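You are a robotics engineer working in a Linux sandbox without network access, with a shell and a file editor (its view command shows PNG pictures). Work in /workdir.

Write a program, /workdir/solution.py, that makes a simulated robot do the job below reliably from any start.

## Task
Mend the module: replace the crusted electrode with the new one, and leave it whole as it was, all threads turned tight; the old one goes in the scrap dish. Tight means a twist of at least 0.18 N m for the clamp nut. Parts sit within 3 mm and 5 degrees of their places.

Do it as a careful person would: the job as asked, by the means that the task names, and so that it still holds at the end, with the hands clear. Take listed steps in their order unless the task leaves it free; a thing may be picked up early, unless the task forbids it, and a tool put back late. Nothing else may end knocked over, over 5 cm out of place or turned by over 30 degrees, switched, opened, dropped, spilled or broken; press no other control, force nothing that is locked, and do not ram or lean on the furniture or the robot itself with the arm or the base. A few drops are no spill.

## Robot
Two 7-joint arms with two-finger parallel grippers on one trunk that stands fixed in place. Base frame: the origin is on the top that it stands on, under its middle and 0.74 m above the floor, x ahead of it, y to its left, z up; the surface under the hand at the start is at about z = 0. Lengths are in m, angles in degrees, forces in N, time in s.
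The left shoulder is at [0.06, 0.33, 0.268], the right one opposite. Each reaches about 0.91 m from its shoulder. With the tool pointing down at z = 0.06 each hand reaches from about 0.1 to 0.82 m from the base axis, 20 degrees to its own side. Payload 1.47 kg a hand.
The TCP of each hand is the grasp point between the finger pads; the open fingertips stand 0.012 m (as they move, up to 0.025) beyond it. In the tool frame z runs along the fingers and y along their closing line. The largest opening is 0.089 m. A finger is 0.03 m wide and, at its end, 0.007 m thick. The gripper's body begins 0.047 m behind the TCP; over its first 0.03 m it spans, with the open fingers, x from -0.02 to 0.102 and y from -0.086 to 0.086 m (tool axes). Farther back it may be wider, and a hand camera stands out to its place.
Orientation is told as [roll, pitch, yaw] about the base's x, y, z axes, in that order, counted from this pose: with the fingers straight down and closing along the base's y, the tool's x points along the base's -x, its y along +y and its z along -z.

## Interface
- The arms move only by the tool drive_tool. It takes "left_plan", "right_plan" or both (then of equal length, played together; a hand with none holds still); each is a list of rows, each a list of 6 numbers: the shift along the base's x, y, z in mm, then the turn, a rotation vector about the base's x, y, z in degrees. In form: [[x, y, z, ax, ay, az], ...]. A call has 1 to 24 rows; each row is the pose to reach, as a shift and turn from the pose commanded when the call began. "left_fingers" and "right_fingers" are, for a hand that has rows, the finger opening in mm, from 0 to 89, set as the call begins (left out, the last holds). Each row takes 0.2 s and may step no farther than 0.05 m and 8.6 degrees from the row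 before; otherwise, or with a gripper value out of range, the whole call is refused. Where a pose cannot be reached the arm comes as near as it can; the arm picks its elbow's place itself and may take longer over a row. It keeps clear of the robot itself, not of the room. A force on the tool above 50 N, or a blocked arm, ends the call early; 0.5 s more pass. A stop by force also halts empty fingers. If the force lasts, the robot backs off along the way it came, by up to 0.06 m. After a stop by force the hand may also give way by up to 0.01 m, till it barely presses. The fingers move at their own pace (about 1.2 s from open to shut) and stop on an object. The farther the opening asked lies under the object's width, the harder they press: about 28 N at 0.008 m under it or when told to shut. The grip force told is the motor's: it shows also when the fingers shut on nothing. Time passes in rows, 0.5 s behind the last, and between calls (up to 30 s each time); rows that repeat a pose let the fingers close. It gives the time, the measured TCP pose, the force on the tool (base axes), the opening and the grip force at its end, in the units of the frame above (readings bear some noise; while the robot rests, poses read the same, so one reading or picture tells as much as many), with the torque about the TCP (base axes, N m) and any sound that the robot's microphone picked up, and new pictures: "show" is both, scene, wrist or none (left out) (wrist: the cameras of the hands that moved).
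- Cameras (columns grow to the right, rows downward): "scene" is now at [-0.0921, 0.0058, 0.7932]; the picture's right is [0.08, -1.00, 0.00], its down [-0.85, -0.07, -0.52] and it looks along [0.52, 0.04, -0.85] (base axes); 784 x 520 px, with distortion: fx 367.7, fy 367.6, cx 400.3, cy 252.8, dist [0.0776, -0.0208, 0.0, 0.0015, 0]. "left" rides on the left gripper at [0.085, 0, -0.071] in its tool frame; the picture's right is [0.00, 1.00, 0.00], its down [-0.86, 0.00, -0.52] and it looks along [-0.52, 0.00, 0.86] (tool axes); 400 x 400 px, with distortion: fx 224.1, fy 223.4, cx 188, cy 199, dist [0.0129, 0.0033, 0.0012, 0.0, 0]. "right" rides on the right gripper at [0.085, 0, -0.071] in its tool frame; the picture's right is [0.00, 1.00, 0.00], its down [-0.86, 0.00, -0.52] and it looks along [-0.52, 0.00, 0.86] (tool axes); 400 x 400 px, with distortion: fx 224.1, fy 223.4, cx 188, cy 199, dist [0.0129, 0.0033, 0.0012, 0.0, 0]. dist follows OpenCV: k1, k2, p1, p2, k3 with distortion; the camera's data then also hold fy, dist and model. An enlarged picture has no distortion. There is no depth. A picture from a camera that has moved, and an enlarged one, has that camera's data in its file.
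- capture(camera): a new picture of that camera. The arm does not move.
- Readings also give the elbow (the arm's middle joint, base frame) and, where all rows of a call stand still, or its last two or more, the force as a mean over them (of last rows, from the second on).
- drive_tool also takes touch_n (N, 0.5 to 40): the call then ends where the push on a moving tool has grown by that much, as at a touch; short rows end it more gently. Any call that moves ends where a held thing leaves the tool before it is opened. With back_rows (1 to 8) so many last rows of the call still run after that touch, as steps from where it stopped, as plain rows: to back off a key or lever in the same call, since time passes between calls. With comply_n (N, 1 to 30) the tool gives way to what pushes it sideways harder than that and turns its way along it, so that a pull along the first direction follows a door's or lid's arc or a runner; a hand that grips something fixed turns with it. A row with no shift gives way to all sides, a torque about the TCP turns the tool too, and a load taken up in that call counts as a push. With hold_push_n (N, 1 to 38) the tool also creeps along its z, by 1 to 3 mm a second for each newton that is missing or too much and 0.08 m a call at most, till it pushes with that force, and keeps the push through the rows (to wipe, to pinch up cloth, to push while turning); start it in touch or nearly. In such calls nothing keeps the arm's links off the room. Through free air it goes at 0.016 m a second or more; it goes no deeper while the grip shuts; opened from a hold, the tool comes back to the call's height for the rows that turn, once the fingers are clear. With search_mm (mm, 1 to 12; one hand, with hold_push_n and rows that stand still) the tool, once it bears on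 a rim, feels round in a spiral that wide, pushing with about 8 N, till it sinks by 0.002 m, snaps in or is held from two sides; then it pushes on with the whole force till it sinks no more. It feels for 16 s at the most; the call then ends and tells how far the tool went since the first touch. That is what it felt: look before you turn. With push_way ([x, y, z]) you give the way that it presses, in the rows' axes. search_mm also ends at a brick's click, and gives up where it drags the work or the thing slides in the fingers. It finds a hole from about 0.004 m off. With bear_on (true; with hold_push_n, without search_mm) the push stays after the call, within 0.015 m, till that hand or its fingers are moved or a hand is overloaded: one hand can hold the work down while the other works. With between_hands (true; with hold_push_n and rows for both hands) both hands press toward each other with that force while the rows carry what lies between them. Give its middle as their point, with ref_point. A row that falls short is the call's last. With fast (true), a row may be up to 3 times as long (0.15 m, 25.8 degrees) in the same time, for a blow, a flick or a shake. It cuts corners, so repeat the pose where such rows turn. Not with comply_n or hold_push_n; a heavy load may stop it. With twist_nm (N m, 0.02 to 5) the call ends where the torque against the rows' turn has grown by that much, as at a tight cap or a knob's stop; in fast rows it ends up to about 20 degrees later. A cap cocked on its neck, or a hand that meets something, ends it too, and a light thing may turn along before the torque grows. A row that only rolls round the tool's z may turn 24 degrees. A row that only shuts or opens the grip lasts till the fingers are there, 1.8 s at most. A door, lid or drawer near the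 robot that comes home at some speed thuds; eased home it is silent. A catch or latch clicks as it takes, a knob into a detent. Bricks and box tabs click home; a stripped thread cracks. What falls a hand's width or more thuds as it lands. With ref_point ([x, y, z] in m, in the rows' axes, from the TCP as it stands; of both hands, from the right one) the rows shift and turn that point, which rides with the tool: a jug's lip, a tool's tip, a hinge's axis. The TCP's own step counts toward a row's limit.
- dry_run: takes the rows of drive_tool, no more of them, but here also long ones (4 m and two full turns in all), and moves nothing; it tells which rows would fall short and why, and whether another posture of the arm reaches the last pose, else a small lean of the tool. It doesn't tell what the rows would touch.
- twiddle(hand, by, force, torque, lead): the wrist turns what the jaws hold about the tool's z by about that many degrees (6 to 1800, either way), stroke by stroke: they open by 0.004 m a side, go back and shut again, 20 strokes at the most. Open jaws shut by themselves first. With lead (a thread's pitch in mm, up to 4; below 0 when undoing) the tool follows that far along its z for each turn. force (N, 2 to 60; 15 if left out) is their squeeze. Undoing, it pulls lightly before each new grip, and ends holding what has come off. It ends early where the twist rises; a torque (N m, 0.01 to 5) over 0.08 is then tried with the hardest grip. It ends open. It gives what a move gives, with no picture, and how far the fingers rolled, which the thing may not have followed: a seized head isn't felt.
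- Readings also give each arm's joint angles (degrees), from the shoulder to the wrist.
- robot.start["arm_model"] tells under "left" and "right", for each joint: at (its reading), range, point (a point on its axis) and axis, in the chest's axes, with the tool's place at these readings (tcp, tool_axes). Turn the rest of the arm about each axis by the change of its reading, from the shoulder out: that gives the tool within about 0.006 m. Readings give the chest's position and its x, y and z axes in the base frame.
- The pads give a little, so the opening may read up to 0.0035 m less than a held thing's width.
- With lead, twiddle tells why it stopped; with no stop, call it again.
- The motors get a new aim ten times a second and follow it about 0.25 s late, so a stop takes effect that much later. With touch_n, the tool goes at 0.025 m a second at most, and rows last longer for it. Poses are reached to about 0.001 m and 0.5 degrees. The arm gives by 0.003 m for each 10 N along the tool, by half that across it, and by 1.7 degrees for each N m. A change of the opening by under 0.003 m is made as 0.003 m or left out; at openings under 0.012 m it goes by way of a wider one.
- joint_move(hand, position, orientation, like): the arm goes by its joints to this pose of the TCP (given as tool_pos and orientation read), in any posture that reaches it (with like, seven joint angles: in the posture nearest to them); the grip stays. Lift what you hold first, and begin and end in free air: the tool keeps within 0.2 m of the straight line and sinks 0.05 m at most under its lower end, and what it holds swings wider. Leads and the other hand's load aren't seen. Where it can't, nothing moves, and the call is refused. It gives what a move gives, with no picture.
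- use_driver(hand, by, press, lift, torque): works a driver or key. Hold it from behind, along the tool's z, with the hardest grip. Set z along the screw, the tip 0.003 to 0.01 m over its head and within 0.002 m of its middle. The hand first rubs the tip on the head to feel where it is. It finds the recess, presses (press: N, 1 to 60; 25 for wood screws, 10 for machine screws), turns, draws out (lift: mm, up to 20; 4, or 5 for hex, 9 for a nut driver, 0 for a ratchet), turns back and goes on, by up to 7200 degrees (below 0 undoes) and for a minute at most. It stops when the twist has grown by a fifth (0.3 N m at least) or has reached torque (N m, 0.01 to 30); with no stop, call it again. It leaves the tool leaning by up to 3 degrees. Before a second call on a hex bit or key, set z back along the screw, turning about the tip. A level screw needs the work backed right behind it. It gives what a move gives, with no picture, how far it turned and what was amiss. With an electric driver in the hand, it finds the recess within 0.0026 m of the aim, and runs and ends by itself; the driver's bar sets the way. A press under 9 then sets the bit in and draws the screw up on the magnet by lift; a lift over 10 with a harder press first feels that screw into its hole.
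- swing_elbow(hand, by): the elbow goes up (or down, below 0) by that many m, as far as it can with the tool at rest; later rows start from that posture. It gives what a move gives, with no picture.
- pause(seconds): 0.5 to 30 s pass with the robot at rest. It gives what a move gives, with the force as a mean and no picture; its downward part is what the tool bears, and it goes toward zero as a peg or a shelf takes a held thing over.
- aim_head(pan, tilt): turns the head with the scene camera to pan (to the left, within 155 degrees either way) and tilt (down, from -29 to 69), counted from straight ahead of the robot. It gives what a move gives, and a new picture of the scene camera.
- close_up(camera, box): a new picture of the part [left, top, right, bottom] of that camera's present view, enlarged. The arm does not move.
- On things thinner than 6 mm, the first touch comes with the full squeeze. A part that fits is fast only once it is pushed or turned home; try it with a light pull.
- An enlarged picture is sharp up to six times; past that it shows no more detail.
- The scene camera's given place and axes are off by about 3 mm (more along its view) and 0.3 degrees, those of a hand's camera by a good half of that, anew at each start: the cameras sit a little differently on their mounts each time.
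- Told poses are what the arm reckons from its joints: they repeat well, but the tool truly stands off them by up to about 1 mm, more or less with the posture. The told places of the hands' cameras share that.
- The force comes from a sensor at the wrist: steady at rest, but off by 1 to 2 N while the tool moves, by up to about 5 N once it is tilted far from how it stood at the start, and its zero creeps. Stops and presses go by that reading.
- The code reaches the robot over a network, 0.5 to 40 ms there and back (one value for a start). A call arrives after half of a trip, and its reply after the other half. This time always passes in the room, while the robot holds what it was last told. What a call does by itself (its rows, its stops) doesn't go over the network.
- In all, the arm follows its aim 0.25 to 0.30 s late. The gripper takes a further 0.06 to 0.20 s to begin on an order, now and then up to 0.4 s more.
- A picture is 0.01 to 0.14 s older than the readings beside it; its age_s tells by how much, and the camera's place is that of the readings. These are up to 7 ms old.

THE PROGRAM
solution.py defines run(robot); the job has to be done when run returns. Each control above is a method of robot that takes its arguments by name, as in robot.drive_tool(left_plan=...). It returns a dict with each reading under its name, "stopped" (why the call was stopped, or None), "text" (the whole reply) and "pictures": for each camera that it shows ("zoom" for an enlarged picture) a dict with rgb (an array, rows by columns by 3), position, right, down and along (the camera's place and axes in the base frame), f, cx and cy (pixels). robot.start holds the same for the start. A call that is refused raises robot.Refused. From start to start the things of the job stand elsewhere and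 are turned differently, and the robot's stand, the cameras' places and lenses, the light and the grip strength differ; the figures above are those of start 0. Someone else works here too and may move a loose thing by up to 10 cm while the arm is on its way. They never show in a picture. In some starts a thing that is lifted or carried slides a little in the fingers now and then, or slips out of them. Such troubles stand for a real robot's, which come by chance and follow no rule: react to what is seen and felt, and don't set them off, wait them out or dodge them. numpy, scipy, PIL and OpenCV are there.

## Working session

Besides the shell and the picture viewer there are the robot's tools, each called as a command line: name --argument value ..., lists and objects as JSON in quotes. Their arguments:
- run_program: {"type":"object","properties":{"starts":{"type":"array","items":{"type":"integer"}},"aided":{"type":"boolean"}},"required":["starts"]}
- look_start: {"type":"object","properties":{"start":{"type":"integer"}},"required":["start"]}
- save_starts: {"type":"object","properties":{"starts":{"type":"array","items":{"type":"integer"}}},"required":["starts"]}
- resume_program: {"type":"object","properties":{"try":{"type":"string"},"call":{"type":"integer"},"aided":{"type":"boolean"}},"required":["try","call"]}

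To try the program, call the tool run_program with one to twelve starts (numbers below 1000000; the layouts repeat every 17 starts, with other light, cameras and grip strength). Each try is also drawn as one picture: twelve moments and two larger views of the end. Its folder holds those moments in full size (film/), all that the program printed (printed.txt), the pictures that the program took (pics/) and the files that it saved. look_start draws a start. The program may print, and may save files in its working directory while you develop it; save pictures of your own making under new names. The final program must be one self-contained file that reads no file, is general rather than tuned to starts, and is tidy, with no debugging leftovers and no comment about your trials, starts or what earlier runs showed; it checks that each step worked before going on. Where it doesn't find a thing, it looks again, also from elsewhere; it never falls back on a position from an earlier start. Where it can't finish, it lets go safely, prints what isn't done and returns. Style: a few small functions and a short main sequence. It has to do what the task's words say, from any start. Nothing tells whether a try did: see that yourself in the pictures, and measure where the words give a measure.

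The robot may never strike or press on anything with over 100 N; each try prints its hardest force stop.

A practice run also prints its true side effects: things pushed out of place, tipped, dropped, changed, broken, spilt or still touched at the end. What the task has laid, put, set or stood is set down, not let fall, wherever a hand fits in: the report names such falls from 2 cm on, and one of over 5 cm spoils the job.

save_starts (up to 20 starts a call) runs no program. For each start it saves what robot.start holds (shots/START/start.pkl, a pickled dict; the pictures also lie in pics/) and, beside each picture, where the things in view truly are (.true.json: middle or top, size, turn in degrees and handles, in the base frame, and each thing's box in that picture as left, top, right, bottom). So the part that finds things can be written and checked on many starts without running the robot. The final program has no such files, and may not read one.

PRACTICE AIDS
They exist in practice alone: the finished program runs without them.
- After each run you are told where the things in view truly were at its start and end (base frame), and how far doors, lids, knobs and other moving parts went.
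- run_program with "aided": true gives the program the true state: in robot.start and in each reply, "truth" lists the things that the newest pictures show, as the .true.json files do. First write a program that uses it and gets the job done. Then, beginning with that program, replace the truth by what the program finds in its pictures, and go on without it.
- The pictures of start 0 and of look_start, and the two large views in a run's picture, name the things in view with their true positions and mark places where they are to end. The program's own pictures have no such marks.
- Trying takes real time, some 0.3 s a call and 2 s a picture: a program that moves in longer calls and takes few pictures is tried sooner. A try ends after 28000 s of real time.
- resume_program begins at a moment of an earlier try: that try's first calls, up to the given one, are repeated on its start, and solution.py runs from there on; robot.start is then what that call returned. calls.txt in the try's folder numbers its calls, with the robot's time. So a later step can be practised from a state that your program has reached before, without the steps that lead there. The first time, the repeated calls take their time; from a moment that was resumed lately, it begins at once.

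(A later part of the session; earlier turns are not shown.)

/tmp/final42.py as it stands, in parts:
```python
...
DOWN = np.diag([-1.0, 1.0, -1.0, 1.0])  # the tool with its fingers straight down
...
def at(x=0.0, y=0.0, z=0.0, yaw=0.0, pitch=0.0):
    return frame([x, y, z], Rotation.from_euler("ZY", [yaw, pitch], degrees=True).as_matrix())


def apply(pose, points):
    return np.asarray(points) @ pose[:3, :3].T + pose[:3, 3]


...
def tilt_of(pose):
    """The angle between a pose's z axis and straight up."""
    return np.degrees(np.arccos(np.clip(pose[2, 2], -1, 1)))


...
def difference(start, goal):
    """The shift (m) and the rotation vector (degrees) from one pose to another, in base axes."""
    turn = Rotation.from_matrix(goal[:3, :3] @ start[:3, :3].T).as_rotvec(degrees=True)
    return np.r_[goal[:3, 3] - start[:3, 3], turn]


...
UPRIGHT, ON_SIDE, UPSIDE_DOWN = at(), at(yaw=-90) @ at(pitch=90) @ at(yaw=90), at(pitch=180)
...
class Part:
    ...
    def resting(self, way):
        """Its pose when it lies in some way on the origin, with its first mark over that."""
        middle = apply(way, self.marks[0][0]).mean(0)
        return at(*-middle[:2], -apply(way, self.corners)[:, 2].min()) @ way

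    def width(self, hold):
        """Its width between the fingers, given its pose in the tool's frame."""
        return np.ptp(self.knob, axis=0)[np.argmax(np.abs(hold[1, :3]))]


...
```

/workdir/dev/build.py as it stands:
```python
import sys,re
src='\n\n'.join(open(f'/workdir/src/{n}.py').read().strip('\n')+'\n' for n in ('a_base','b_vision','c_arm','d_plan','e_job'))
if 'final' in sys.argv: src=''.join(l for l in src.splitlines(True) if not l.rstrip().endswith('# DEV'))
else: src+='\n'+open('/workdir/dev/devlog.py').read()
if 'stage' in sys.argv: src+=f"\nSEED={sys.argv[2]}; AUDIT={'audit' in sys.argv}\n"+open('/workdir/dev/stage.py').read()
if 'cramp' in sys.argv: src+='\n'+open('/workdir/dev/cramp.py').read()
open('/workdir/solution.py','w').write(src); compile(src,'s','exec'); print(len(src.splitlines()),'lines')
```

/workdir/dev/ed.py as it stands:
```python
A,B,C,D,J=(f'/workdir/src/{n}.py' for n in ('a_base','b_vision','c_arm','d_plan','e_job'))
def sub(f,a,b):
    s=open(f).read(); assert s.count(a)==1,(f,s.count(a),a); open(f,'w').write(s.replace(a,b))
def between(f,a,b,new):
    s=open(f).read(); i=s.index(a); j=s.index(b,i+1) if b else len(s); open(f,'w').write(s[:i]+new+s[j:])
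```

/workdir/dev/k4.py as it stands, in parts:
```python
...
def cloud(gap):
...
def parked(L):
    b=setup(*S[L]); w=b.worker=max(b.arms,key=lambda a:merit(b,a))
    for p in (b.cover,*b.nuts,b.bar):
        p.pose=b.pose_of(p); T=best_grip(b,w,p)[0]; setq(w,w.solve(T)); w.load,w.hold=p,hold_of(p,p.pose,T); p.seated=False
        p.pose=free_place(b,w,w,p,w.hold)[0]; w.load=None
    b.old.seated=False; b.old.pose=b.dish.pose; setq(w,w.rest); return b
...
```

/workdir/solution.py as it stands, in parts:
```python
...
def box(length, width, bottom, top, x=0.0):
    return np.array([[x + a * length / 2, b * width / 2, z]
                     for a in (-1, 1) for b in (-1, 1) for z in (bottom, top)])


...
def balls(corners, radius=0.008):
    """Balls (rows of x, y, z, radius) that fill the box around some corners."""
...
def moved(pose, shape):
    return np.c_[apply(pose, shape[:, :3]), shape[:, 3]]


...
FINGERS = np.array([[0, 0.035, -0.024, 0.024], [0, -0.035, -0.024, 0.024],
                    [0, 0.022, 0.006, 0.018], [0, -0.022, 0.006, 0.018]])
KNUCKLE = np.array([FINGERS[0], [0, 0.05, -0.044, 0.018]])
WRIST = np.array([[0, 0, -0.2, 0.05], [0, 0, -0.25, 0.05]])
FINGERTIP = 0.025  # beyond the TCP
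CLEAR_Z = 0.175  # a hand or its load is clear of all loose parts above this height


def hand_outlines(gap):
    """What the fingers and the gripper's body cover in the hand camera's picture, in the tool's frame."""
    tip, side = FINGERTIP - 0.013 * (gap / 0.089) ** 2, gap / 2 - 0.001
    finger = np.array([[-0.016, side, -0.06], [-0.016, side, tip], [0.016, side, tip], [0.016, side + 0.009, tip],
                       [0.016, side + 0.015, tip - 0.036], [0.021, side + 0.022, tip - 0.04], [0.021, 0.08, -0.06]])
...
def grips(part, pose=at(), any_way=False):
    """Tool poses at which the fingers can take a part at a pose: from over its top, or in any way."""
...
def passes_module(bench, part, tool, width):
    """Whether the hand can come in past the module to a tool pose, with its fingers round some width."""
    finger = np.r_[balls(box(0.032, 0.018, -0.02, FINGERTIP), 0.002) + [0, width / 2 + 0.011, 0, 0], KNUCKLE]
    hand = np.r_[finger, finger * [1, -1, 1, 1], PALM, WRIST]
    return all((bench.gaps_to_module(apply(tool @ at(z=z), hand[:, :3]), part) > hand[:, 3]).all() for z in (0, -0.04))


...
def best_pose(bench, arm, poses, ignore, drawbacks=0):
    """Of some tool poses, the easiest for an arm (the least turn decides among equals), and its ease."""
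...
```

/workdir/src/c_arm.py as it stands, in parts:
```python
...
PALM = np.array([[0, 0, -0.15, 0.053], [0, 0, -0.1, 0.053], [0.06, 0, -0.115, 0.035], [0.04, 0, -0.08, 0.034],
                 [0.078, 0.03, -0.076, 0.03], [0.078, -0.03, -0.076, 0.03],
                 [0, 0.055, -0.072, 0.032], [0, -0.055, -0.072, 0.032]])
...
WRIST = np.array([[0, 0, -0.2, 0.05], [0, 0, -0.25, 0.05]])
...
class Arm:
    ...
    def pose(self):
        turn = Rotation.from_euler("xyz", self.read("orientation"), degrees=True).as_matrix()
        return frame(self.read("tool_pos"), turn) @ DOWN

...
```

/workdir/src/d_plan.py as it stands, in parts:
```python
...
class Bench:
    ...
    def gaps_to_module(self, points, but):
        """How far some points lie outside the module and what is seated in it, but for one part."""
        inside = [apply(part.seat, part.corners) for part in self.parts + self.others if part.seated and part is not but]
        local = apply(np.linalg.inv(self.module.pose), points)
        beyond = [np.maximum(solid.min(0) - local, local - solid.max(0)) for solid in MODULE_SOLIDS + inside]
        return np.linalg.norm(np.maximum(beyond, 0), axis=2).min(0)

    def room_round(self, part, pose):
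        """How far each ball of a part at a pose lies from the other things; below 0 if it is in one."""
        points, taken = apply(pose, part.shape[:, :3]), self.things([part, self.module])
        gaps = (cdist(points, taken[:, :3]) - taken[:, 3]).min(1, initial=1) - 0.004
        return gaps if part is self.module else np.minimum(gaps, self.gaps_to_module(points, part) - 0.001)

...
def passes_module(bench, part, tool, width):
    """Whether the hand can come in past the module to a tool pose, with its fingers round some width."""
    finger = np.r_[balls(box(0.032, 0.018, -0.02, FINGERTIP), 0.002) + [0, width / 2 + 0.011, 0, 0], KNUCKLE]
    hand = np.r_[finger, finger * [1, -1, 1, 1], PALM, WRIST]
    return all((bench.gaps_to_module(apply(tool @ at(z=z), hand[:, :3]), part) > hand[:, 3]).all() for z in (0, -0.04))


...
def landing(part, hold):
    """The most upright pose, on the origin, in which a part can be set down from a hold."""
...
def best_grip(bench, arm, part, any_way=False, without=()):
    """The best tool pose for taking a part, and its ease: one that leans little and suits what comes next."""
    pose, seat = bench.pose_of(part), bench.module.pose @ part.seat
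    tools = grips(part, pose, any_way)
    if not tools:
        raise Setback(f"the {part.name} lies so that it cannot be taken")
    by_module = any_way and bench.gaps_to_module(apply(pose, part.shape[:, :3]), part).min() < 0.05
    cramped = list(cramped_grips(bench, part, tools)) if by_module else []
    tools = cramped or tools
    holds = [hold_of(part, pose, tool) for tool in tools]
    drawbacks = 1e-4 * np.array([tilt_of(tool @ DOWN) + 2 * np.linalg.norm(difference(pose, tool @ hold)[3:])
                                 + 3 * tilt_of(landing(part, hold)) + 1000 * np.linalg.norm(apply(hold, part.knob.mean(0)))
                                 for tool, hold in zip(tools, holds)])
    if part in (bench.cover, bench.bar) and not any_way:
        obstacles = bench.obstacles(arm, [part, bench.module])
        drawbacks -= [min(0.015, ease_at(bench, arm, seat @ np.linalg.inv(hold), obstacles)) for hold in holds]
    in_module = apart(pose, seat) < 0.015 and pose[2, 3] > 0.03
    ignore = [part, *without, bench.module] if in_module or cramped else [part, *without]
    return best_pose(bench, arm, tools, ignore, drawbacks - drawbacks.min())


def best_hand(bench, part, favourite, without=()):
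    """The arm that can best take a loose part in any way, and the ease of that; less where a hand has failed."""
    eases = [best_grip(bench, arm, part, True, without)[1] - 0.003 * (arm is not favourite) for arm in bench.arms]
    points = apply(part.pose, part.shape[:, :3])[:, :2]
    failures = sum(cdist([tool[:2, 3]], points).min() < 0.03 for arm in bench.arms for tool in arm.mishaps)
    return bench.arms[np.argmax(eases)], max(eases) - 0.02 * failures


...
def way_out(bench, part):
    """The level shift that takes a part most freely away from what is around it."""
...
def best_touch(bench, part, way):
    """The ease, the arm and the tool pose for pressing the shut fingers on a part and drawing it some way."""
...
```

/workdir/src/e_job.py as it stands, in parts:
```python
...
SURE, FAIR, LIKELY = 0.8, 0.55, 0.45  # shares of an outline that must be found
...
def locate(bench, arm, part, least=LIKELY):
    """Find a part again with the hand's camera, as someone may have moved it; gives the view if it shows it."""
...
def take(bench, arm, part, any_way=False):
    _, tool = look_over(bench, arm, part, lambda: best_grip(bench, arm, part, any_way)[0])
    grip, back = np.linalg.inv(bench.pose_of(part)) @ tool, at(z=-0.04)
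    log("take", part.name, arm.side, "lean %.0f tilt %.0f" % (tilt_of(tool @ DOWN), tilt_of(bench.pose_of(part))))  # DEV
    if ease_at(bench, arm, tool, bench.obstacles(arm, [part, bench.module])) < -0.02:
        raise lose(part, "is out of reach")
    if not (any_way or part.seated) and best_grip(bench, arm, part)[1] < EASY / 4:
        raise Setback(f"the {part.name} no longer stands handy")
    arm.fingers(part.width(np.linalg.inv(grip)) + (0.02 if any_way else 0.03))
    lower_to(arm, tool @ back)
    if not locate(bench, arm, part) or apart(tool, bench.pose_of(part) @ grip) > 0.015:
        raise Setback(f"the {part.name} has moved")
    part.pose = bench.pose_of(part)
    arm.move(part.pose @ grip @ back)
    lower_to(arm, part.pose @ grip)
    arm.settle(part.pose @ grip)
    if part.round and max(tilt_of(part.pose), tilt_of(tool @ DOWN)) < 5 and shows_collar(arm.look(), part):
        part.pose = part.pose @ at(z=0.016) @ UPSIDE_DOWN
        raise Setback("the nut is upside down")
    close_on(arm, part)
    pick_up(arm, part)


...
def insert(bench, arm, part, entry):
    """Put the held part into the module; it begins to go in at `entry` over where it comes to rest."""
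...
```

View /tmp/m.png

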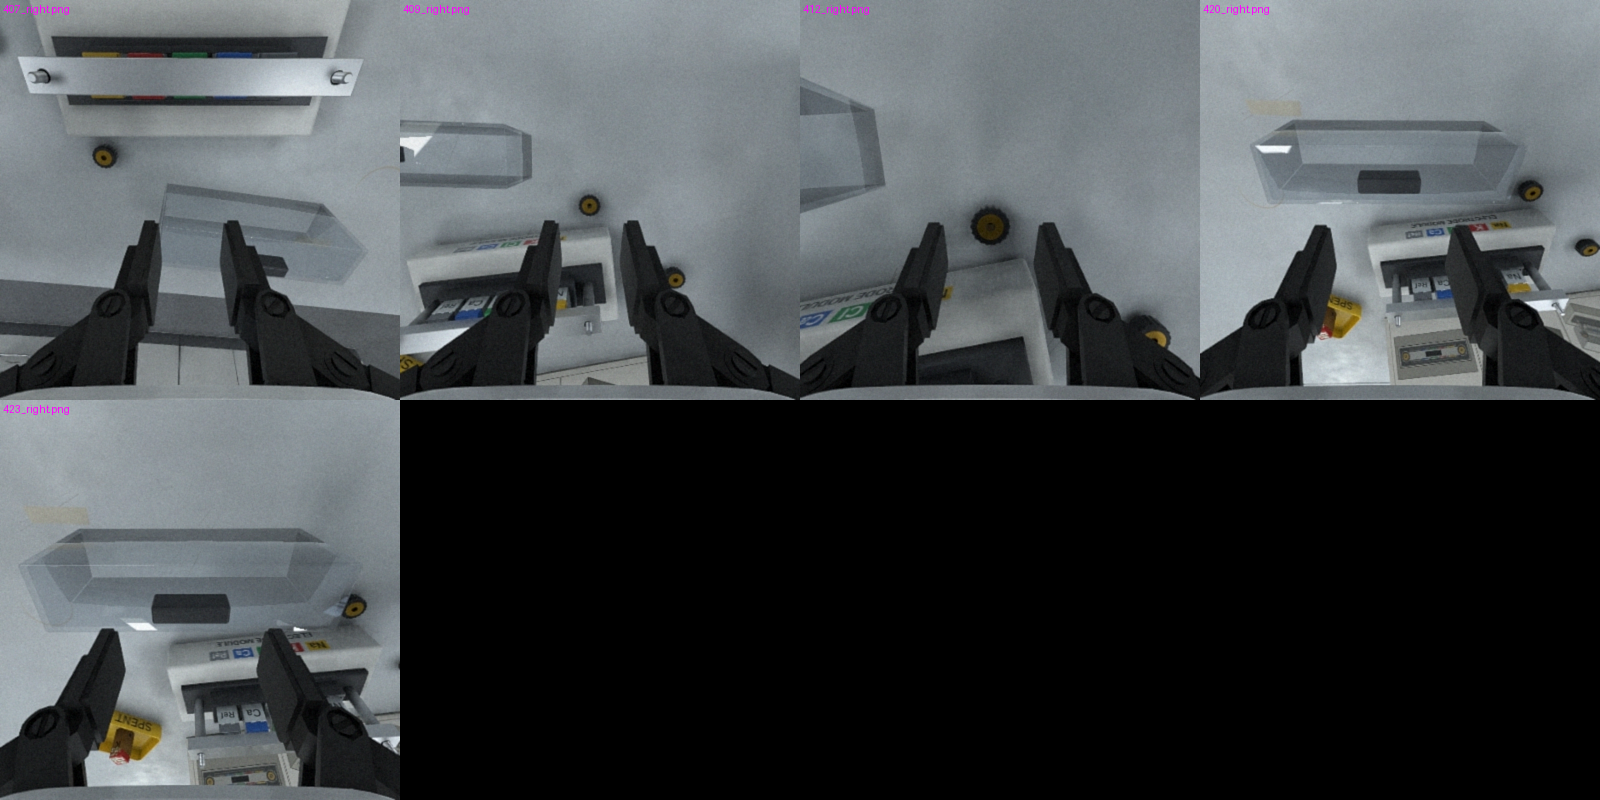

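```bash
cd /workdir && python3 - <<'E'
import sys; sys.path.insert(0,'dev')
from ed import *
sub(D,"hand = np.r_[finger, finger * [1, -1, 1, 1], PALM, WRIST]","hand = np.r_[finger, finger * [1, -1, 1, 1], np.r_[PALM, WRIST] + [0, 0, 0, 0.008]]")
sub(D,"""    drawbacks = 1e-4 * np.array([tilt_of(tool @ DOWN) + 2 * np.linalg.norm(difference(pose, tool @ hold)[3:])
                                 + 3 * tilt_of(landing(part, hold)) + 1000 * np.linalg.norm(apply(hold, part.knob.mean(0)))
                                 for tool, hold in zip(tools, holds)])
""","""    drawbacks = np.array([
        1e-4 * (tilt_of(tool @ DOWN) + 2 * np.linalg.norm(difference(pose, tool @ hold)[3:]) + 3 * tilt_of(landing(part, hold)))
        + 0.1 * np.linalg.norm(apply(hold, part.knob.mean(0))) + 0.4 * part.width(hold) for tool, hold in zip(tools, holds)])
""")
sub(J,"if not locate(bench, arm, part) or apart","if not locate(bench, arm, part, 0.3 if any_way else LIKELY) or apart")
E
cd dev; (timeout 560 python3 k4.py 1 12 0 1 2 3 4 5 6 7 8 > /tmp/k4a.txt 2>&1 &) ; timeout 560 python3 k4.py 2 12 9 10 11 12 13 14 15 16 > /tmp/k4b.txt 2>&1; sleep 15; cat /tmp/k4a.txt /tmp/k4b.txt
```

```text
0 0 bar moved tilt 0 [0.186 0.016] room 0.015 relay TOUCH dish -0.012 
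0 7 new electrode drop tilt 90 [ 0.52  -0.177] room 0.014 drag drag TOUCH leaflet -0.004 relay 
6 4 new electrode moved tilt 0 [0.484 0.265] room 0.014 relay TOUCH module 0.025 
8 8 nut drop tilt 90 [0.135 0.032] room 0.008 drag drag STUCK -0.158
{'relay TOUCH dish': 1, 'relay': 45, 'easy': 31, 'drag drag TOUCH leaflet relay': 1, 'neighbour easy': 7, 'drag relay': 7, 'neighbour relay': 7, 'drag easy': 1, 'relay TOUCH module': 1, 'drag neighbour relay': 1, 'drag drag STUCK': 1}
10 9 bar drop tilt 0 [0.109 0.01 ] room 0.006 STUCK -0.108
11 7 new electrode drop tilt 0 [0.174 0.158] room 0.016 relay TOUCH module 0.017 
11 8 nut drop tilt 90 [0.395 0.118] room 0.026 drag drag relay TOUCH leaflet -0.006 
11 10 new electrode drop tilt 90 [0.381 0.174] room 0.010 drag drag drag drag drag ENDLESS
12 7 new electrode drop tilt 90 [ 0.083 -0.065] room 0.024 STUCK -0.204
13 0 bar moved tilt 0 [0.265 0.063] room 0.010 relay TOUCH nut 0.001 
15 6 bar drop tilt 0 [0.532 0.232] room 0.017 relay TOUCH cover 0.000 
{'easy': 24, 'relay': 38, 'neighbour relay': 8, 'drag relay': 5, 'neighbour easy': 4, 'STUCK': 2, 'relay TOUCH module': 1, 'drag drag relay TOUCH leaflet': 1, 'drag drag drag drag drag ENDLESS': 1, 'relay TOUCH nut': 1, 'relay TOUCH cover': 1}
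```

```bash
cd /workdir/dev && sed -n '1,/^seed=/p' k4.py | sed '$d' > k4lib.py && cat > k5.py <<'E'
from k4lib import *
for L,xy in ((6,(.484,.265)),(11,(.174,.158))):
    b=parked(L); p=b.new
    for yaw in range(0,90,15):
        p.pose=at(*xy,0,yaw); a,e=best_hand(b,p,b.worker); T=best_grip(b,a,p,True)[0]
        C=cloud(p.width(np.linalg.inv(T)@p.pose)+.02); G=np.array([b.gaps_to_module(apply(T@at(z=z),C),p) for z in (0,-.02,-.04)]); k=np.unravel_index(G.argmin(),G.shape)
        print(L,yaw,'%.3f'%e,'lean %.0f'%tilt_of(T@DOWN),'gap %.4f'%G.min(),C[k[1]],k[0])
b=parked(11); p=b.new
print(b.module.pose[:2,3],b.leaflet.pose[:2,3],[(q.name,q.pose[:2,3]) for q in (b.cover,b.bar,*b.nuts)])
for yaw in (0,50,100):
    p.pose=at(.381,.174,0,yaw)@p.resting(ON_SIDE)
    for _ in range(4):
        a,e=best_hand(b,p,b.worker); w=way_out(b,p); print(yaw,p.pose[:2,3],'%.3f'%e,w,'room %.3f'%b.room_round(p,p.pose).min(),'touch %.3f'%best_touch(b,p,w)[0])
        if e>-.025: break
        p.pose=at(*w)@p.pose
E
timeout 500 python3 k5.py
```

```text
6 0 0.025 lean 0 gap 0.0016 [-0.016 -0.023  0.005] 0
6 15 0.022 lean 0 gap 0.0021 [-0.016 -0.027  0.021] 0
6 30 0.025 lean 0 gap 0.0010 [-0.016  0.032  0.005] 0
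6 45 0.025 lean 0 gap 0.0007 [-0.016  0.032  0.005] 0
6 60 0.025 lean 0 gap 0.0085 [-0.016  0.021  0.005] 0
6 75 0.025 lean 0 gap 0.0057 [-0.016 -0.021  0.005] 0
11 0 0.022 lean 0 gap 0.0001 [-0.016 -0.034  0.005] 0
11 15 0.018 lean 0 gap 0.0000 [-0.016 -0.034  0.005] 0
11 30 0.019 lean 20 gap 0.0088 [-0.016  0.032  0.005] 0
11 45 0.019 lean 20 gap 0.0068 [-0.016  0.032  0.005] 0
11 60 0.019 lean 20 gap 0.0093 [-0.016 -0.032  0.005] 0
11 75 0.022 lean 20 gap 0.0089 [-0.016 -0.032  0.005] 0
[0.235 0.104] [0.515 0.218] [('cover', array([ 0.36, -0.13])), ('bar', array([ 0.5 , -0.13])), ('nut', array([0.36, 0.05])), ('nut', array([ 0.14, -0.07]))]
0 [0.381 0.217] 0.010 [-0.035  0.061  0.   ] room 0.025 touch 0.011
50 [0.348 0.202] -0.030 [-0.018  0.068  0.   ] room 0.017 touch 0.023
50 [0.33  0.269] -0.009 [-0.049  0.049  0.   ] room 0.047 touch 0.017
100 [0.339 0.167] -0.080 [0.   0.07 0.  ] room -0.001 touch 0.017
100 [0.339 0.237] -0.002 [-0.035  0.061  0.   ] room 0.031 touch 0.023
```

```bash
cd /workdir && python3 - <<'E'
import sys; sys.path.insert(0,'dev')
from ed import *
sub(D,"""    finger = np.r_[balls(box(0.032, 0.018, -0.02, FINGERTIP), 0.002) + [0, width / 2 + 0.011, 0, 0], KNUCKLE]
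""","""    finger = np.r_[FINGER + [0, width / 2, 0, 0], KNUCKLE]
""")
sub(C,"""KNUCKLE = np.array([FINGERS[0], [0, 0.05, -0.044, 0.018]])
""","")
sub(C,"""CLEAR_Z = 0.175  # a hand or its load is clear of all loose parts above this height
""","""CLEAR_Z = 0.175  # a hand or its load is clear of all loose parts above this height

# For tight places: small balls around one finger, from its pad to where it stands open, and around its joint.
FINGER = moved(at(y=0.011), balls(box(0.032, 0.018, -0.02, FINGERTIP), 0.002))
FINGER[:, 1] += 0.15 * (FINGERTIP - FINGER[:, 2])
KNUCKLE = np.array([FINGERS[0], [0, 0.05, -0.044, 0.018]])
""")
E
cd dev && python3 k3.py && timeout 300 python3 k5.py | head -12 && cd .. && python3 dev/build.py final && cp solution.py /tmp/final44.py && grep -n "DEV\|log(" solution.py; awk 'length>128' solution.py
```

```text
new electrode | neighbour cover | hand left -0.139 lean 30 [-0.025  0.     0.06 ] | drag [0.049 0.049 0.   ] 0.024 left | 1.4 1.0 0.6 s
bar | neighbour None | hand left 0.025 lean 0 [-0.058  0.     0.026] | drag [0.061 0.035 0.   ] 0.023 left | 0.4 0.5 0.8 s
6 0 0.025 lean 0 gap 0.0016 [-0.016 -0.023  0.005] 0
6 15 0.023 lean 0 gap 0.0021 [-0.016 -0.027  0.021] 0
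6 30 0.025 lean 0 gap 0.0010 [-0.016  0.032  0.005] 0
6 45 0.025 lean 0 gap 0.0009 [-0.016  0.032  0.009] 0
6 60 0.025 lean 0 gap 0.0085 [-0.016  0.021  0.005] 0
6 75 0.025 lean 0 gap 0.0057 [-0.016 -0.021  0.005] 0
11 0 0.022 lean 0 gap 0.0019 [-0.016 -0.034  0.005] 0
11 15 0.018 lean 0 gap 0.0020 [-0.016 -0.034  0.005] 0
11 30 0.019 lean 20 gap 0.0088 [-0.016  0.032  0.005] 0
11 45 0.019 lean 20 gap 0.0068 [-0.016  0.032  0.005] 0
11 60 0.019 lean 20 gap 0.0093 [-0.016 -0.032  0.005] 0
11 75 0.022 lean 20 gap 0.0089 [-0.016 -0.032  0.005] 0
1670 lines
401:        plain = seen & (ndimage.morphological_gradient(np.log(grey), 3) < 0.09) & (np.ptp(rgb, axis=2) < 0.12 * grey)
    return best_pose(bench, arm, grips(bench.old, bench.dish.pose) + grips(bench.old, bench.dish.pose @ at(yaw=90)), [bench.dish])[1]
```

```bash
cd /workdir && python3 - <<'E'
import sys; sys.path.insert(0,'dev')
from ed import *
sub(D,"""    return best_pose(bench, arm, grips(bench.old, bench.dish.pose) + grips(bench.old, bench.dish.pose @ at(yaw=90)), [bench.dish])[1]
""","""    tools = [tool for yaw in (0, 90) for tool in grips(bench.old, bench.dish.pose @ at(yaw=yaw))]
    return best_pose(bench, arm, tools, [bench.dish])[1]
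""")
E
python3 dev/build.py final && cp solution.py /tmp/final44.py && awk 'length>128' solution.py | wc -l; grep -n "#" solution.py | grep -v "^[0-9]*:# ---" | cut -c1-170 | head -50
```

```text
1671 lines
0
19:    cost = 1  # of the patience that there is for a step
33:DOWN = np.diag([-1.0, 1.0, -1.0, 1.0])  # the tool with its fingers straight down
114:# A cue weighs red, green and blue so that a part stands out from what is around it.
118:STUDS = (-0.088, 0.088)  # their places along the module
119:PITCH = 0.001  # of the studs' thread
120:NUT_DOWN, NUT_FREE = 0.111, 0.117  # a nut's height on the bar, and at the start of the thread
121:TIGHT = 0.33  # N m, well over the 0.18 asked for
123:# The ways in which a part can lie, from upright to upside down.
127:# The module's base, plate, rack, outer electrodes and studs.
136:    shape: np.ndarray  # balls that fill it
137:    marks: list  # what a camera sees of it: (corners of a convex solid or of a face, cue)
138:    knob: np.ndarray = None  # corners of the box that the fingers may take
139:    seat: np.ndarray = None  # its place in the module's frame
143:    pose: np.ndarray = None  # when it is not seated
144:    lost: bool = False  # then the pose is where it was last known to be
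206:# How far a fit may shift (m) and turn (radians) a thing along the base axes, or a camera on its mount.
414:        self.walls = [[-1, 0, 0.26]]  # outward normal and distance; what lies behind the robot is not seen
447:# Balls around the hand in its own frame: its body with the camera and the linkages, its fingers, the wrist.
454:FINGERTIP = 0.025  # beyond the TCP
455:CLEAR_Z = 0.175  # a hand or its load is clear of all loose parts above this height
457:# For tight places: small balls around one finger, from its pad to where it stands open, and around its joint.
484:        self.correction, self.mount = np.eye(4), MOUNT  # of the hand camera's told place, and the doubt left in that
485:        self.load, self.hold = None, None  # the part in the fingers, and its pose in the tool's frame
486:        self.heard = ""  # the last sound that its moves made
487:        self.mishaps = []  # tool poses that it failed to reach
640:ROOMY = 0.03  # a clearance past which more does not matter
641:EASY = 0.008  # one that is enough for taking a part
642:HEADROOM = 0.014  # under what is carried
643:MOST_LEAN = 62  # of the tool
1033:SURE, FAIR, LIKELY = 0.8, 0.55, 0.45  # shares of an outline that must be found
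1155:        verdicts += [judge(pose, TUMBLED, -0.08 if part is bench.bar else 0.1) for pose in below]  # a stud may fill a hole
1469:AJAR, SOFT, HARD = 0.0356, 0.006, 0.018  # the fingers' opening between strokes; squeezes under a nut's width
```

run_program --starts '[669,670,671,672,673,674,675,676,677,678,679,680]'

```text
start 669: the program ran to its end; ended at 827 s after 450 calls; force stops 0; side effects: none; picture: runs/044_start669/film.png
truly, at the start (base frame, m): electrode module middle [0.361, 0.211, 0.061], turned -120.0 degrees; sodium electrode middle [0.388, 0.26, 0.076], turned -120.0 degrees; new electrode middle [0.534, 0.315, 0.023], turned 70.0 degrees; chloride electrode middle [0.361, 0.211, 0.076], turned -120.0 degrees; calcium electrode middle [0.347, 0.187, 0.076], turned -120.0 degrees; reference electrode middle [0.333, 0.162, 0.076], turned -120.0 degrees; clamp bar middle [0.36, 0.211, 0.105], turned -120.0 degrees; clamp nut middle [0.404, 0.287, 0.119], turned -120.0 degrees; clamp nut middle [0.317, 0.135, 0.119], turned -120.0 degrees; electrode cover middle [0.361, 0.211, 0.1], turned -120.0 degrees; crusted electrode middle [0.374, 0.235, 0.076], turned -120.0 degrees; dish top [0.201, -0.086, 0.004], turned -136.0 degrees; module leaflet middle [0.502, -0.034, 0.133], turned -131.0 degrees; scrap dish middle [0.201, -0.086, 0.013], turned -136.0 degrees
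truly, at the end (base frame, m): electrode module middle [0.36, 0.211, 0.061], turned -120.0 degrees; sodium electrode middle [0.388, 0.259, 0.076], turned -120.0 degrees; new electrode middle [0.374, 0.235, 0.076], turned 60.0 degrees; chloride electrode middle [0.36, 0.211, 0.076], turned -120.0 degrees; calcium electrode middle [0.346, 0.187, 0.076], turned -120.0 degrees; reference electrode middle [0.332, 0.162, 0.076], turned -120.0 degrees; clamp bar middle [0.36, 0.21, 0.105], turned -120.0 degrees; clamp nut middle [0.404, 0.287, 0.119], turned 83.0 degrees; clamp nut middle [0.316, 0.135, 0.119], turned 27.0 degrees; electrode cover middle [0.36, 0.211, 0.1], turned -120.0 degrees; crusted electrode middle [0.203, -0.085, 0.027], turned -136.0 degrees; dish top [0.201, -0.087, 0.004], turned -136.0 degrees

start 670: the program ran to its end; ended at 841 s after 479 calls; force stops 0; side effects: none; picture: runs/044_start670/film.png
truly, at the start (base frame, m): electrode module middle [0.457, 0.087, 0.061], turned 171.0 degrees; sodium electrode middle [0.512, 0.078, 0.076], turned 171.0 degrees; new electrode middle [0.741, 0.162, 0.023], turned -174.0 degrees; chloride electrode middle [0.457, 0.087, 0.076], turned 171.0 degrees; calcium electrode middle [0.429, 0.091, 0.076], turned 171.0 degrees; reference electrode middle [0.401, 0.096, 0.076], turned 171.0 degrees; clamp bar middle [0.457, 0.087, 0.105], turned 171.0 degrees; clamp nut middle [0.544, 0.073, 0.119], turned 171.0 degrees; clamp nut middle [0.37, 0.101, 0.119], turned 171.0 degrees; electrode cover middle [0.457, 0.087, 0.1], turned 171.0 degrees; crusted electrode middle [0.484, 0.083, 0.076], turned 171.0 degrees; dish top [0.161, 0.083, 0.004], turned 163.0 degrees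; module leaflet middle [0.418, -0.18, 0.133], turned 161.0 degrees; scrap dish middle [0.161, 0.083, 0.013], turned 163.0 degrees
truly, at the end (base frame, m): electrode module middle [0.457, 0.087, 0.061], turned 171.0 degrees; sodium electrode middle [0.512, 0.078, 0.076], turned 171.0 degrees; new electrode middle [0.485, 0.082, 0.076], turned 171.0 degrees; chloride electrode middle [0.457, 0.086, 0.076], turned 171.0 degrees; calcium electrode middle [0.429, 0.091, 0.076], turned 171.0 degrees; reference electrode middle [0.401, 0.096, 0.076], turned 171.0 degrees; clamp bar middle [0.457, 0.087, 0.105], turned 171.0 degrees; clamp nut middle [0.544, 0.073, 0.119], turned -6.0 degrees; clamp nut middle [0.37, 0.101, 0.119], turned -86.0 degrees; electrode cover middle [0.457, 0.087, 0.1], turned 171.0 degrees; crusted electrode middle [0.171, 0.081, 0.027], turned 162.0 degrees; dish top [0.161, 0.083, 0.004], turned 163.0 degrees; module leaflet middle [0.418, -0.18, 0.133], turned 161.0 degrees

start 671: the program ran to its end; ended at 851 s after 467 calls; force stops 0; side effects: none; picture: runs/044_start671/film.png
truly, at the start (base frame, m): electrode module middle [0.276, 0.19, 0.061], turned -157.0 degrees; sodium electrode middle [0.328, 0.212, 0.076], turned -157.0 degrees; new electrode middle [0.336, 0.394, 0.023], turned -100.0 degrees; chloride electrode middle [0.276, 0.19, 0.076], turned -157.0 degrees; calcium electrode middle [0.251, 0.179, 0.076], turned -157.0 degrees; reference electrode middle [0.225, 0.168, 0.076], turned -157.0 degrees; clamp bar middle [0.276, 0.19, 0.105], turned -157.0 degrees; clamp nut middle [0.357, 0.224, 0.119], turned -157.0 degrees; clamp nut middle [0.196, 0.155, 0.119], turned -157.0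 degrees; electrode cover middle [0.276, 0.19, 0.1], turned -157.0 degrees; crusted electrode middle [0.302, 0.201, 0.076], turned -157.0 degrees; dish top [0.144, -0.028, 0.004], turned -158.0 degrees; module leaflet middle [0.466, -0.047, 0.133], turned -146.0 degrees; scrap dish middle [0.144, -0.028, 0.013], turned -158.0 degrees
truly, at the end (base frame, m): electrode module middle [0.275, 0.191, 0.061], turned -157.0 degrees; sodium electrode middle [0.326, 0.212, 0.076], turned -157.0 degrees; new electrode middle [0.3, 0.202, 0.076], turned -157.0 degrees; chloride electrode middle [0.275, 0.191, 0.076], turned -156.0 degrees; calcium electrode middle [0.249, 0.179, 0.076], turned -157.0 degrees; reference electrode middle [0.223, 0.168, 0.076], turned -157.0 degrees; clamp bar middle [0.275, 0.19, 0.105], turned -157.0 degrees; clamp nut middle [0.355, 0.225, 0.119], turned -123.0 degrees; clamp nut middle [0.194, 0.156, 0.119], turned -2.0 degrees; electrode cover middle [0.275, 0.191, 0.1], turned -157.0 degrees; crusted electrode middle [0.143, -0.028, 0.027], turned -159.0 degrees; dish top [0.145, -0.029, 0.004], turned -158.0 degrees

start 672: the program ran to its end; ended at 1028 s after 554 calls; force stops 0; side effects: none; picture: runs/044_start672/film.png
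truly, at the start (base frame, m): electrode module middle [0.279, 0.176, 0.061], turned -102.0 degrees; sodium electrode middle [0.291, 0.231, 0.076], turned -102.0 degrees; chloride electrode middle [0.279, 0.176, 0.076], turned -102.0 degrees; calcium electrode middle [0.273, 0.148, 0.076], turned -102.0 degrees; reference electrode middle [0.268, 0.121, 0.076], turned -102.0 degrees; clamp bar middle [0.279, 0.176, 0.105], turned -102.0 degrees; clamp nut middle [0.298, 0.262, 0.119], turned -102.0 degrees; clamp nut middle [0.261, 0.09, 0.119], turned -102.0 degrees; electrode cover middle [0.279, 0.176, 0.1], turned -102.0 degrees; crusted electrode middle [0.285, 0.203, 0.076], turned -102.0 degrees; dish top [0.226, -0.174, 0.004], turned -119.0 degrees; module leaflet middle [0.515, 0.025, 0.133], turned -97.0 degrees
truly, at the end (base frame, m): electrode module middle [0.279, 0.176, 0.061], turned -102.0 degrees; sodium electrode middle [0.29, 0.231, 0.076], turned -102.0 degrees; new electrode middle [0.285, 0.203, 0.076], turned -101.0 degrees; chloride electrode middle [0.279, 0.176, 0.076], turned -102.0 degrees; calcium electrode middle [0.273, 0.149, 0.076], turned -102.0 degrees; reference electrode middle [0.267, 0.121, 0.076], turned -102.0 degrees; clamp bar middle [0.279, 0.175, 0.105], turned -102.0 degrees; clamp nut middle [0.297, 0.262, 0.119], turned 91.0 degrees; clamp nut middle [0.261, 0.09, 0.119], turned 48.0 degrees; electrode cover middle [0.279, 0.176, 0.1], turned -102.0 degrees; crusted electrode middle [0.228, -0.172, 0.027], turned -120.0 degrees; dish top [0.226, -0.174, 0.004], turned -119.0 degrees

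start 673: the program ran to its end; ended at 951 s after 504 calls; force stops 0; side effects: none; picture: runs/044_start673/film.png
truly, at the start (base frame, m): electrode module middle [0.237, 0.072, 0.061], turned -127.0 degrees; sodium electrode middle [0.27, 0.117, 0.076], turned -127.0 degrees; new electrode middle [0.01, -0.149, 0.023], turned 4.0 degrees; chloride electrode middle [0.237, 0.072, 0.076], turned -127.0 degrees; calcium electrode middle [0.22, 0.049, 0.076], turned -127.0 degrees; reference electrode middle [0.204, 0.027, 0.076], turned -127.0 degrees; clamp bar middle [0.237, 0.072, 0.105], turned -127.0 degrees; clamp nut middle [0.29, 0.142, 0.119], turned -127.0 degrees; clamp nut middle [0.185, 0.001, 0.119], turned -127.0 degrees; electrode cover middle [0.237, 0.072, 0.1], turned -127.0 degrees; crusted electrode middle [0.254, 0.094, 0.076], turned -127.0 degrees; dish top [0.221, -0.215, 0.004], turned -85.0 degrees; module leaflet middle [0.512, -0.109, 0.133], turned -93.0 degrees; scrap dish middle [0.221, -0.215, 0.013], turned -85.0 degrees
truly, at the end (base frame, m): electrode module middle [0.237, 0.073, 0.061], turned -127.0 degrees; sodium electrode middle [0.27, 0.117, 0.076], turned -127.0 degrees; new electrode middle [0.253, 0.095, 0.076], turned 53.0 degrees; chloride electrode middle [0.237, 0.073, 0.076], turned -127.0 degrees; calcium electrode middle [0.22, 0.05, 0.076], turned -127.0 degrees; reference electrode middle [0.203, 0.028, 0.076], turned -127.0 degrees; clamp bar middle [0.237, 0.073, 0.105], turned -127.0 degrees; clamp nut middle [0.289, 0.143, 0.119], turned 33.0 degrees; clamp nut middle [0.184, 0.002, 0.119], turned 50.0 degrees; electrode cover middle [0.237, 0.073, 0.1], turned -127.0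 degrees; crusted electrode middle [0.22, -0.216, 0.027], turned -129.0 degrees; dish top [0.221, -0.215, 0.004], turned -85.0 degrees; module leaflet middle [0.512, -0.109, 0.133], turned -93.0 degrees

start 674: the program ran to its end; ended at 869 s after 495 calls; force stops 0; side effects: none; picture: runs/044_start674/film.png
truly, at the start (base frame, m): electrode module middle [0.235, 0.104, 0.061], turned -125.0 degrees; sodium electrode middle [0.267, 0.149, 0.076], turned -125.0 degrees; new electrode middle [0.25, 0.305, 0.023], turned 123.0 degrees; chloride electrode middle [0.235, 0.104, 0.076], turned -125.0 degrees; calcium electrode middle [0.218, 0.081, 0.076], turned -125.0 degrees; reference electrode middle [0.202, 0.058, 0.076], turned -125.0 degrees; clamp bar middle [0.235, 0.104, 0.105], turned -125.0 degrees; clamp nut middle [0.286, 0.175, 0.119], turned -125.0 degrees; clamp nut middle [0.184, 0.032, 0.119], turned -125.0 degrees; electrode cover middle [0.235, 0.104, 0.1], turned -125.0 degrees; crusted electrode middle [0.251, 0.127, 0.076], turned -125.0 degrees; dish top [0.203, -0.178, 0.004], turned -71.0 degrees; module leaflet middle [0.515, 0.218, 0.133], turned -88.0 degrees; scrap dish middle [0.203, -0.178, 0.013], turned -71.0 degrees
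truly, at the end (base frame, m): electrode module middle [0.234, 0.104, 0.061], turned -125.0 degrees; sodium electrode middle [0.266, 0.15, 0.076], turned -125.0 degrees; new electrode middle [0.25, 0.127, 0.076], turned 55.0 degrees; chloride electrode middle [0.234, 0.104, 0.076], turned -125.0 degrees; calcium electrode middle [0.218, 0.081, 0.076], turned -125.0 degrees; reference electrode middle [0.202, 0.058, 0.076], turned -125.0 degrees; clamp bar middle [0.234, 0.105, 0.105], turned -125.0 degrees; clamp nut middle [0.285, 0.176, 0.119], turned 72.0 degrees; clamp nut middle [0.183, 0.032, 0.119], turned -80.0 degrees; electrode cover middle [0.234, 0.104, 0.1], turned -125.0 degrees; crusted electrode middle [0.201, -0.181, 0.027], turned -116.0 degrees; dish top [0.203, -0.179, 0.004], turned -71.0 degrees; module leaflet middle [0.515, 0.218, 0.133], turned -88.0 degrees; black electrode plate middle [0.29, -0.427, 0.038], turned -90.0 degrees

start 675: the program ran to its end; ended at 887 s after 484 calls; force stops 0; side effects: none; picture: runs/044_start675/film.png
truly, at the start (base frame, m): electrode module middle [0.171, -0.092, 0.061], turned -88.0 degrees; sodium electrode middle [0.169, -0.036, 0.076], turned -88.0 degrees; new electrode middle [0.182, 0.113, 0.023], turned 97.0 degrees; chloride electrode middle [0.171, -0.092, 0.076], turned -88.0 degrees; calcium electrode middle [0.172, -0.12, 0.076], turned -88.0 degrees; reference electrode middle [0.173, -0.148, 0.076], turned -88.0 degrees; clamp bar middle [0.171, -0.092, 0.105], turned -88.0 degrees; clamp nut middle [0.168, -0.004, 0.119], turned -88.0 degrees; clamp nut middle [0.174, -0.18, 0.119], turned -88.0 degrees; electrode cover middle [0.171, -0.092,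 0.1], turned -88.0 degrees; crusted electrode middle [0.17, -0.064, 0.076], turned -88.0 degrees; dish top [0.289, -0.304, 0.004], turned 137.0 degrees; module leaflet middle [0.548, -0.325, 0.133], turned -70.0 degrees; black electrode plate middle [0.34, -0.777, 0.038], turned -90.0 degrees; scrap dish middle [0.289, -0.304, 0.013], turned 137.0 degrees; red electrode plate middle [0.34, -0.819, 0.038], turned -90.0 degrees
truly, at the end (base frame, m): electrode module middle [0.17, -0.093, 0.061], turned -88.0 degrees; sodium electrode middle [0.169, -0.037, 0.076], turned -88.0 degrees; new electrode middle [0.17, -0.066, 0.076], turned 91.0 degrees; chloride electrode middle [0.17, -0.093, 0.076], turned -88.0 degrees; calcium electrode middle [0.171, -0.121, 0.076], turned -88.0 degrees; reference electrode middle [0.172, -0.149, 0.076], turned -88.0 degrees; clamp bar middle [0.171, -0.093, 0.105], turned -88.0 degrees; clamp nut middle [0.168, -0.005, 0.119], turned 26.0 degrees; clamp nut middle [0.173, -0.181, 0.119], turned -145.0 degrees; electrode cover middle [0.17, -0.093, 0.1], turned -88.0 degrees; crusted electrode middle [0.297, -0.314, 0.027], turned -88.0 degrees; dish top [0.29, -0.305, 0.004], turned 137.0 degrees; module leaflet middle [0.548, -0.325, 0.133], turned -70.0 degrees; scrap dish middle [0.29, -0.305, 0.013], turned 137.0 degrees

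start 676: the program ran to its end; ended at 1135 s after 630 calls; force stops 0; side effects: none; picture: runs/044_start676/film.png
truly, at the start (base frame, m): electrode module middle [0.534, 0.06, 0.061], turned 168.0 degrees; sodium electrode middle [0.589, 0.048, 0.076], turned 168.0 degrees; new electrode middle [0.854, 0.133, 0.023], turned 51.0 degrees; chloride electrode middle [0.534, 0.06, 0.076], turned 168.0 degrees; calcium electrode middle [0.507, 0.066, 0.076], turned 168.0 degrees; reference electrode middle [0.479, 0.072, 0.076], turned 168.0 degrees; clamp bar middle [0.534, 0.06, 0.105], turned 168.0 degrees; clamp nut middle [0.62, 0.041, 0.119], turned 168.0 degrees; clamp nut middle [0.448, 0.079, 0.119], turned 168.0 degrees; electrode cover middle [0.534, 0.06, 0.1], turned 168.0 degrees; crusted electrode middle [0.561, 0.054, 0.076], turned 168.0 degrees; dish top [0.282, 0.16, 0.004], turned -94.0 degrees; scrap dish middle [0.282, 0.16, 0.013], turned -94.0 degrees; module leaflet middle [0.574, -0.183, 0.133], turned 177.0 degrees
truly, at the end (base frame, m): electrode module middle [0.533, 0.06, 0.061], turned 168.0 degrees; sodium electrode middle [0.588, 0.048, 0.076], turned 169.0 degrees; new electrode middle [0.56, 0.054, 0.076], turned -13.0 degrees; chloride electrode middle [0.533, 0.06, 0.076], turned 168.0 degrees; calcium electrode middle [0.506, 0.066, 0.076], turned 168.0 degrees; reference electrode middle [0.478, 0.072, 0.076], turned 168.0 degrees; clamp bar middle [0.533, 0.06, 0.105], turned 168.0 degrees; clamp nut middle [0.619, 0.042, 0.119], turned -114.0 degrees; clamp nut middle [0.447, 0.079, 0.119], turned -9.0 degrees; electrode cover middle [0.533, 0.06, 0.1], turned 168.0 degrees; crusted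 electrode middle [0.28, 0.159, 0.027], turned 175.0 degrees; dish top [0.283, 0.159, 0.004], turned -94.0 degrees; module leaflet middle [0.574, -0.183, 0.133], turned 177.0 degrees

start 677: the program ran to its end; ended at 912 s after 491 calls; force stops 0; side effects: none; picture: runs/044_start677/film.png
truly, at the start (base frame, m): electrode module middle [0.475, 0.149, 0.061], turned -156.0 degrees; sodium electrode middle [0.526, 0.172, 0.076], turned -156.0 degrees; new electrode middle [0.849, -0.05, 0.023], turned -171.0 degrees; chloride electrode middle [0.475, 0.149, 0.076], turned -156.0 degrees; calcium electrode middle [0.45, 0.137, 0.076], turned -156.0 degrees; reference electrode middle [0.424, 0.126, 0.076], turned -156.0 degrees; clamp bar middle [0.475, 0.149, 0.105], turned -156.0 degrees; clamp nut middle [0.555, 0.185, 0.119], turned -156.0 degrees; clamp nut middle [0.395, 0.113, 0.119], turned -156.0 degrees; electrode cover middle [0.475, 0.149, 0.1], turned -156.0 degrees; crusted electrode middle [0.501, 0.16, 0.076], turned -156.0 degrees; dish top [0.161, 0.047, 0.004], turned 174.0 degrees; module leaflet middle [0.445, -0.264, 0.133], turned -162.0 degrees; scrap dish middle [0.161, 0.047, 0.013], turned 174.0 degrees
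truly, at the end (base frame, m): electrode module middle [0.475, 0.149, 0.061], turned -156.0 degrees; sodium electrode middle [0.526, 0.172, 0.076], turned -156.0 degrees; new electrode middle [0.5, 0.16, 0.076], turned -156.0 degrees; chloride electrode middle [0.475, 0.149, 0.076], turned -157.0 degrees; calcium electrode middle [0.45, 0.137, 0.076], turned -156.0 degrees; reference electrode middle [0.424, 0.126, 0.076], turned -156.0 degrees; clamp bar middle [0.475, 0.148, 0.105], turned -156.0 degrees; clamp nut middle [0.555, 0.185, 0.119], turned -13.0 degrees; clamp nut middle [0.395, 0.113, 0.119], turned 9.0 degrees; electrode cover middle [0.475, 0.149, 0.1], turned -156.0 degrees; crusted electrode middle [0.174, 0.047, 0.027], turned -141.0 degrees; dish top [0.162, 0.047, 0.004], turned 174.0 degrees; module leaflet middle [0.445, -0.264, 0.133], turned -162.0 degrees

start 678: the program ran to its end; ended at 929 s after 517 calls; force stops 0; side effects: none; picture: runs/044_start678/film.png
truly, at the start (base frame, m): electrode module middle [0.416, 0.22, 0.061], turned -91.0 degrees; sodium electrode middle [0.417, 0.276, 0.076], turned -91.0 degrees; new electrode middle [0.481, 0.434, 0.023], turned 67.0 degrees; chloride electrode middle [0.416, 0.22, 0.076], turned -91.0 degrees; calcium electrode middle [0.416, 0.192, 0.076], turned -91.0 degrees; reference electrode middle [0.415, 0.164, 0.076], turned -91.0 degrees; clamp bar middle [0.416, 0.22, 0.105], turned -91.0 degrees; clamp nut middle [0.418, 0.308, 0.119], turned -91.0 degrees; clamp nut middle [0.415, 0.132, 0.119], turned -91.0 degrees; electrode cover middle [0.416, 0.22, 0.1], turned -91.0 degrees; crusted electrode middle [0.417, 0.248, 0.076], turned -91.0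 degrees; dish top [0.16, -0.024, 0.004], turned -154.0 degrees; module leaflet middle [0.498, -0.061, 0.133], turned -138.0 degrees; scrap dish middle [0.16, -0.024, 0.013], turned -154.0 degrees
truly, at the end (base frame, m): electrode module middle [0.414, 0.22, 0.061], turned -92.0 degrees; sodium electrode middle [0.417, 0.276, 0.076], turned -92.0 degrees; new electrode middle [0.415, 0.248, 0.076], turned 88.0 degrees; chloride electrode middle [0.414, 0.22, 0.076], turned -92.0 degrees; calcium electrode middle [0.414, 0.192, 0.076], turned -92.0 degrees; reference electrode middle [0.413, 0.164, 0.076], turned -92.0 degrees; clamp bar middle [0.415, 0.22, 0.105], turned -92.0 degrees; clamp nut middle [0.417, 0.308, 0.119], turned 115.0 degrees; clamp nut middle [0.412, 0.132, 0.119], turned 76.0 degrees; electrode cover middle [0.414, 0.22, 0.1], turned -92.0 degrees; crusted electrode middle [0.161, -0.023, 0.027], turned -110.0 degrees; dish top [0.16, -0.024, 0.004], turned -154.0 degrees

start 679: the program ran to its end; ended at 956 s after 564 calls; force stops 0; side effects: none; picture: runs/044_start679/film.png
truly, at the start (base frame, m): electrode module middle [0.463, -0.09, 0.061], turned 8.0 degrees; sodium electrode middle [0.407, -0.097, 0.076], turned 8.0 degrees; new electrode middle [0.116, -0.159, 0.023], turned -14.0 degrees; chloride electrode middle [0.463, -0.09, 0.076], turned 8.0 degrees; calcium electrode middle [0.491, -0.086, 0.076], turned 8.0 degrees; reference electrode middle [0.518, -0.082, 0.076], turned 8.0 degrees; clamp bar middle [0.463, -0.09, 0.105], turned 8.0 degrees; clamp nut middle [0.376, -0.102, 0.119], turned 8.0 degrees; clamp nut middle [0.55, -0.078, 0.119], turned 8.0 degrees; electrode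 cover middle [0.463, -0.09, 0.1], turned 8.0 degrees; crusted electrode middle [0.435, -0.094, 0.076], turned 8.0 degrees; dish top [0.677, 0.073, 0.004], turned -32.0 degrees; module leaflet middle [0.343, 0.15, 0.133], turned 13.0 degrees
truly, at the end (base frame, m): electrode module middle [0.462, -0.09, 0.061], turned 8.0 degrees; sodium electrode middle [0.407, -0.098, 0.076], turned 8.0 degrees; new electrode middle [0.434, -0.094, 0.076], turned 7.0 degrees; chloride electrode middle [0.462, -0.09, 0.076], turned 8.0 degrees; calcium electrode middle [0.49, -0.086, 0.076], turned 8.0 degrees; reference electrode middle [0.518, -0.083, 0.076], turned 8.0 degrees; clamp bar middle [0.463, -0.09, 0.105], turned 8.0 degrees; clamp nut middle [0.375, -0.102, 0.119], turned 144.0 degrees; clamp nut middle [0.549, -0.078, 0.119], turned -174.0 degrees; electrode cover middle [0.462, -0.09, 0.1], turned 8.0 degrees; crusted electrode middle [0.678, 0.071, 0.027], turned 14.0 degrees; dish top [0.677, 0.072, 0.004], turned -32.0 degrees; module leaflet middle [0.343, 0.15, 0.133], turned 13.0 degrees

start 680: the program ran to its end; ended at 891 s after 499 calls; force stops 0; side effects: none; picture: runs/044_start680/film.png
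truly, at the start (base frame, m): electrode module middle [0.478, -0.039, 0.061], turned 167.0 degrees; sodium electrode middle [0.533, -0.051, 0.076], turned 167.0 degrees; new electrode middle [0.732, 0.093, 0.023], turned -27.0 degrees; chloride electrode middle [0.478, -0.039, 0.076], turned 167.0 degrees; calcium electrode middle [0.451, -0.033, 0.076], turned 167.0 degrees; reference electrode middle [0.424, -0.027, 0.076], turned 167.0 degrees; clamp bar middle [0.478, -0.039, 0.105], turned 167.0 degrees; clamp nut middle [0.564, -0.058, 0.119], turned 167.0 degrees; clamp nut middle [0.392, -0.02, 0.119], turned 167.0 degrees; electrode cover middle [0.478, -0.039, 0.1], turned 167.0 degrees; crusted electrode middle [0.506, -0.045, 0.076], turned 167.0 degrees; dish top [0.226, -0.074, 0.004], turned 142.0 degrees; module leaflet middle [0.558, -0.283, 0.133], turned -166.0 degrees; scrap dish middle [0.226, -0.074, 0.013], turned 142.0 degrees
truly, at the end (base frame, m): electrode module middle [0.478, -0.039, 0.061], turned 167.0 degrees; sodium electrode middle [0.533, -0.052, 0.076], turned 167.0 degrees; new electrode middle [0.506, -0.045, 0.076], turned -13.0 degrees; chloride electrode middle [0.478, -0.039, 0.076], turned 167.0 degrees; calcium electrode middle [0.451, -0.033, 0.076], turned 167.0 degrees; reference electrode middle [0.423, -0.027, 0.076], turned 167.0 degrees; clamp bar middle [0.478, -0.039, 0.105], turned 167.0 degrees; clamp nut middle [0.564, -0.059, 0.119], turned -9.0 degrees; clamp nut middle [0.392, -0.02, 0.119], turned -152.0 degrees; electrode cover middle [0.478, -0.039, 0.1], turned 167.0 degrees; crusted electrode middle [0.224, -0.075, 0.027], turned -173.0 degrees; dish top [0.226, -0.074, 0.004], turned 142.0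 degrees; module leaflet middle [0.558, -0.283, 0.133], turned -166.0 degrees
```

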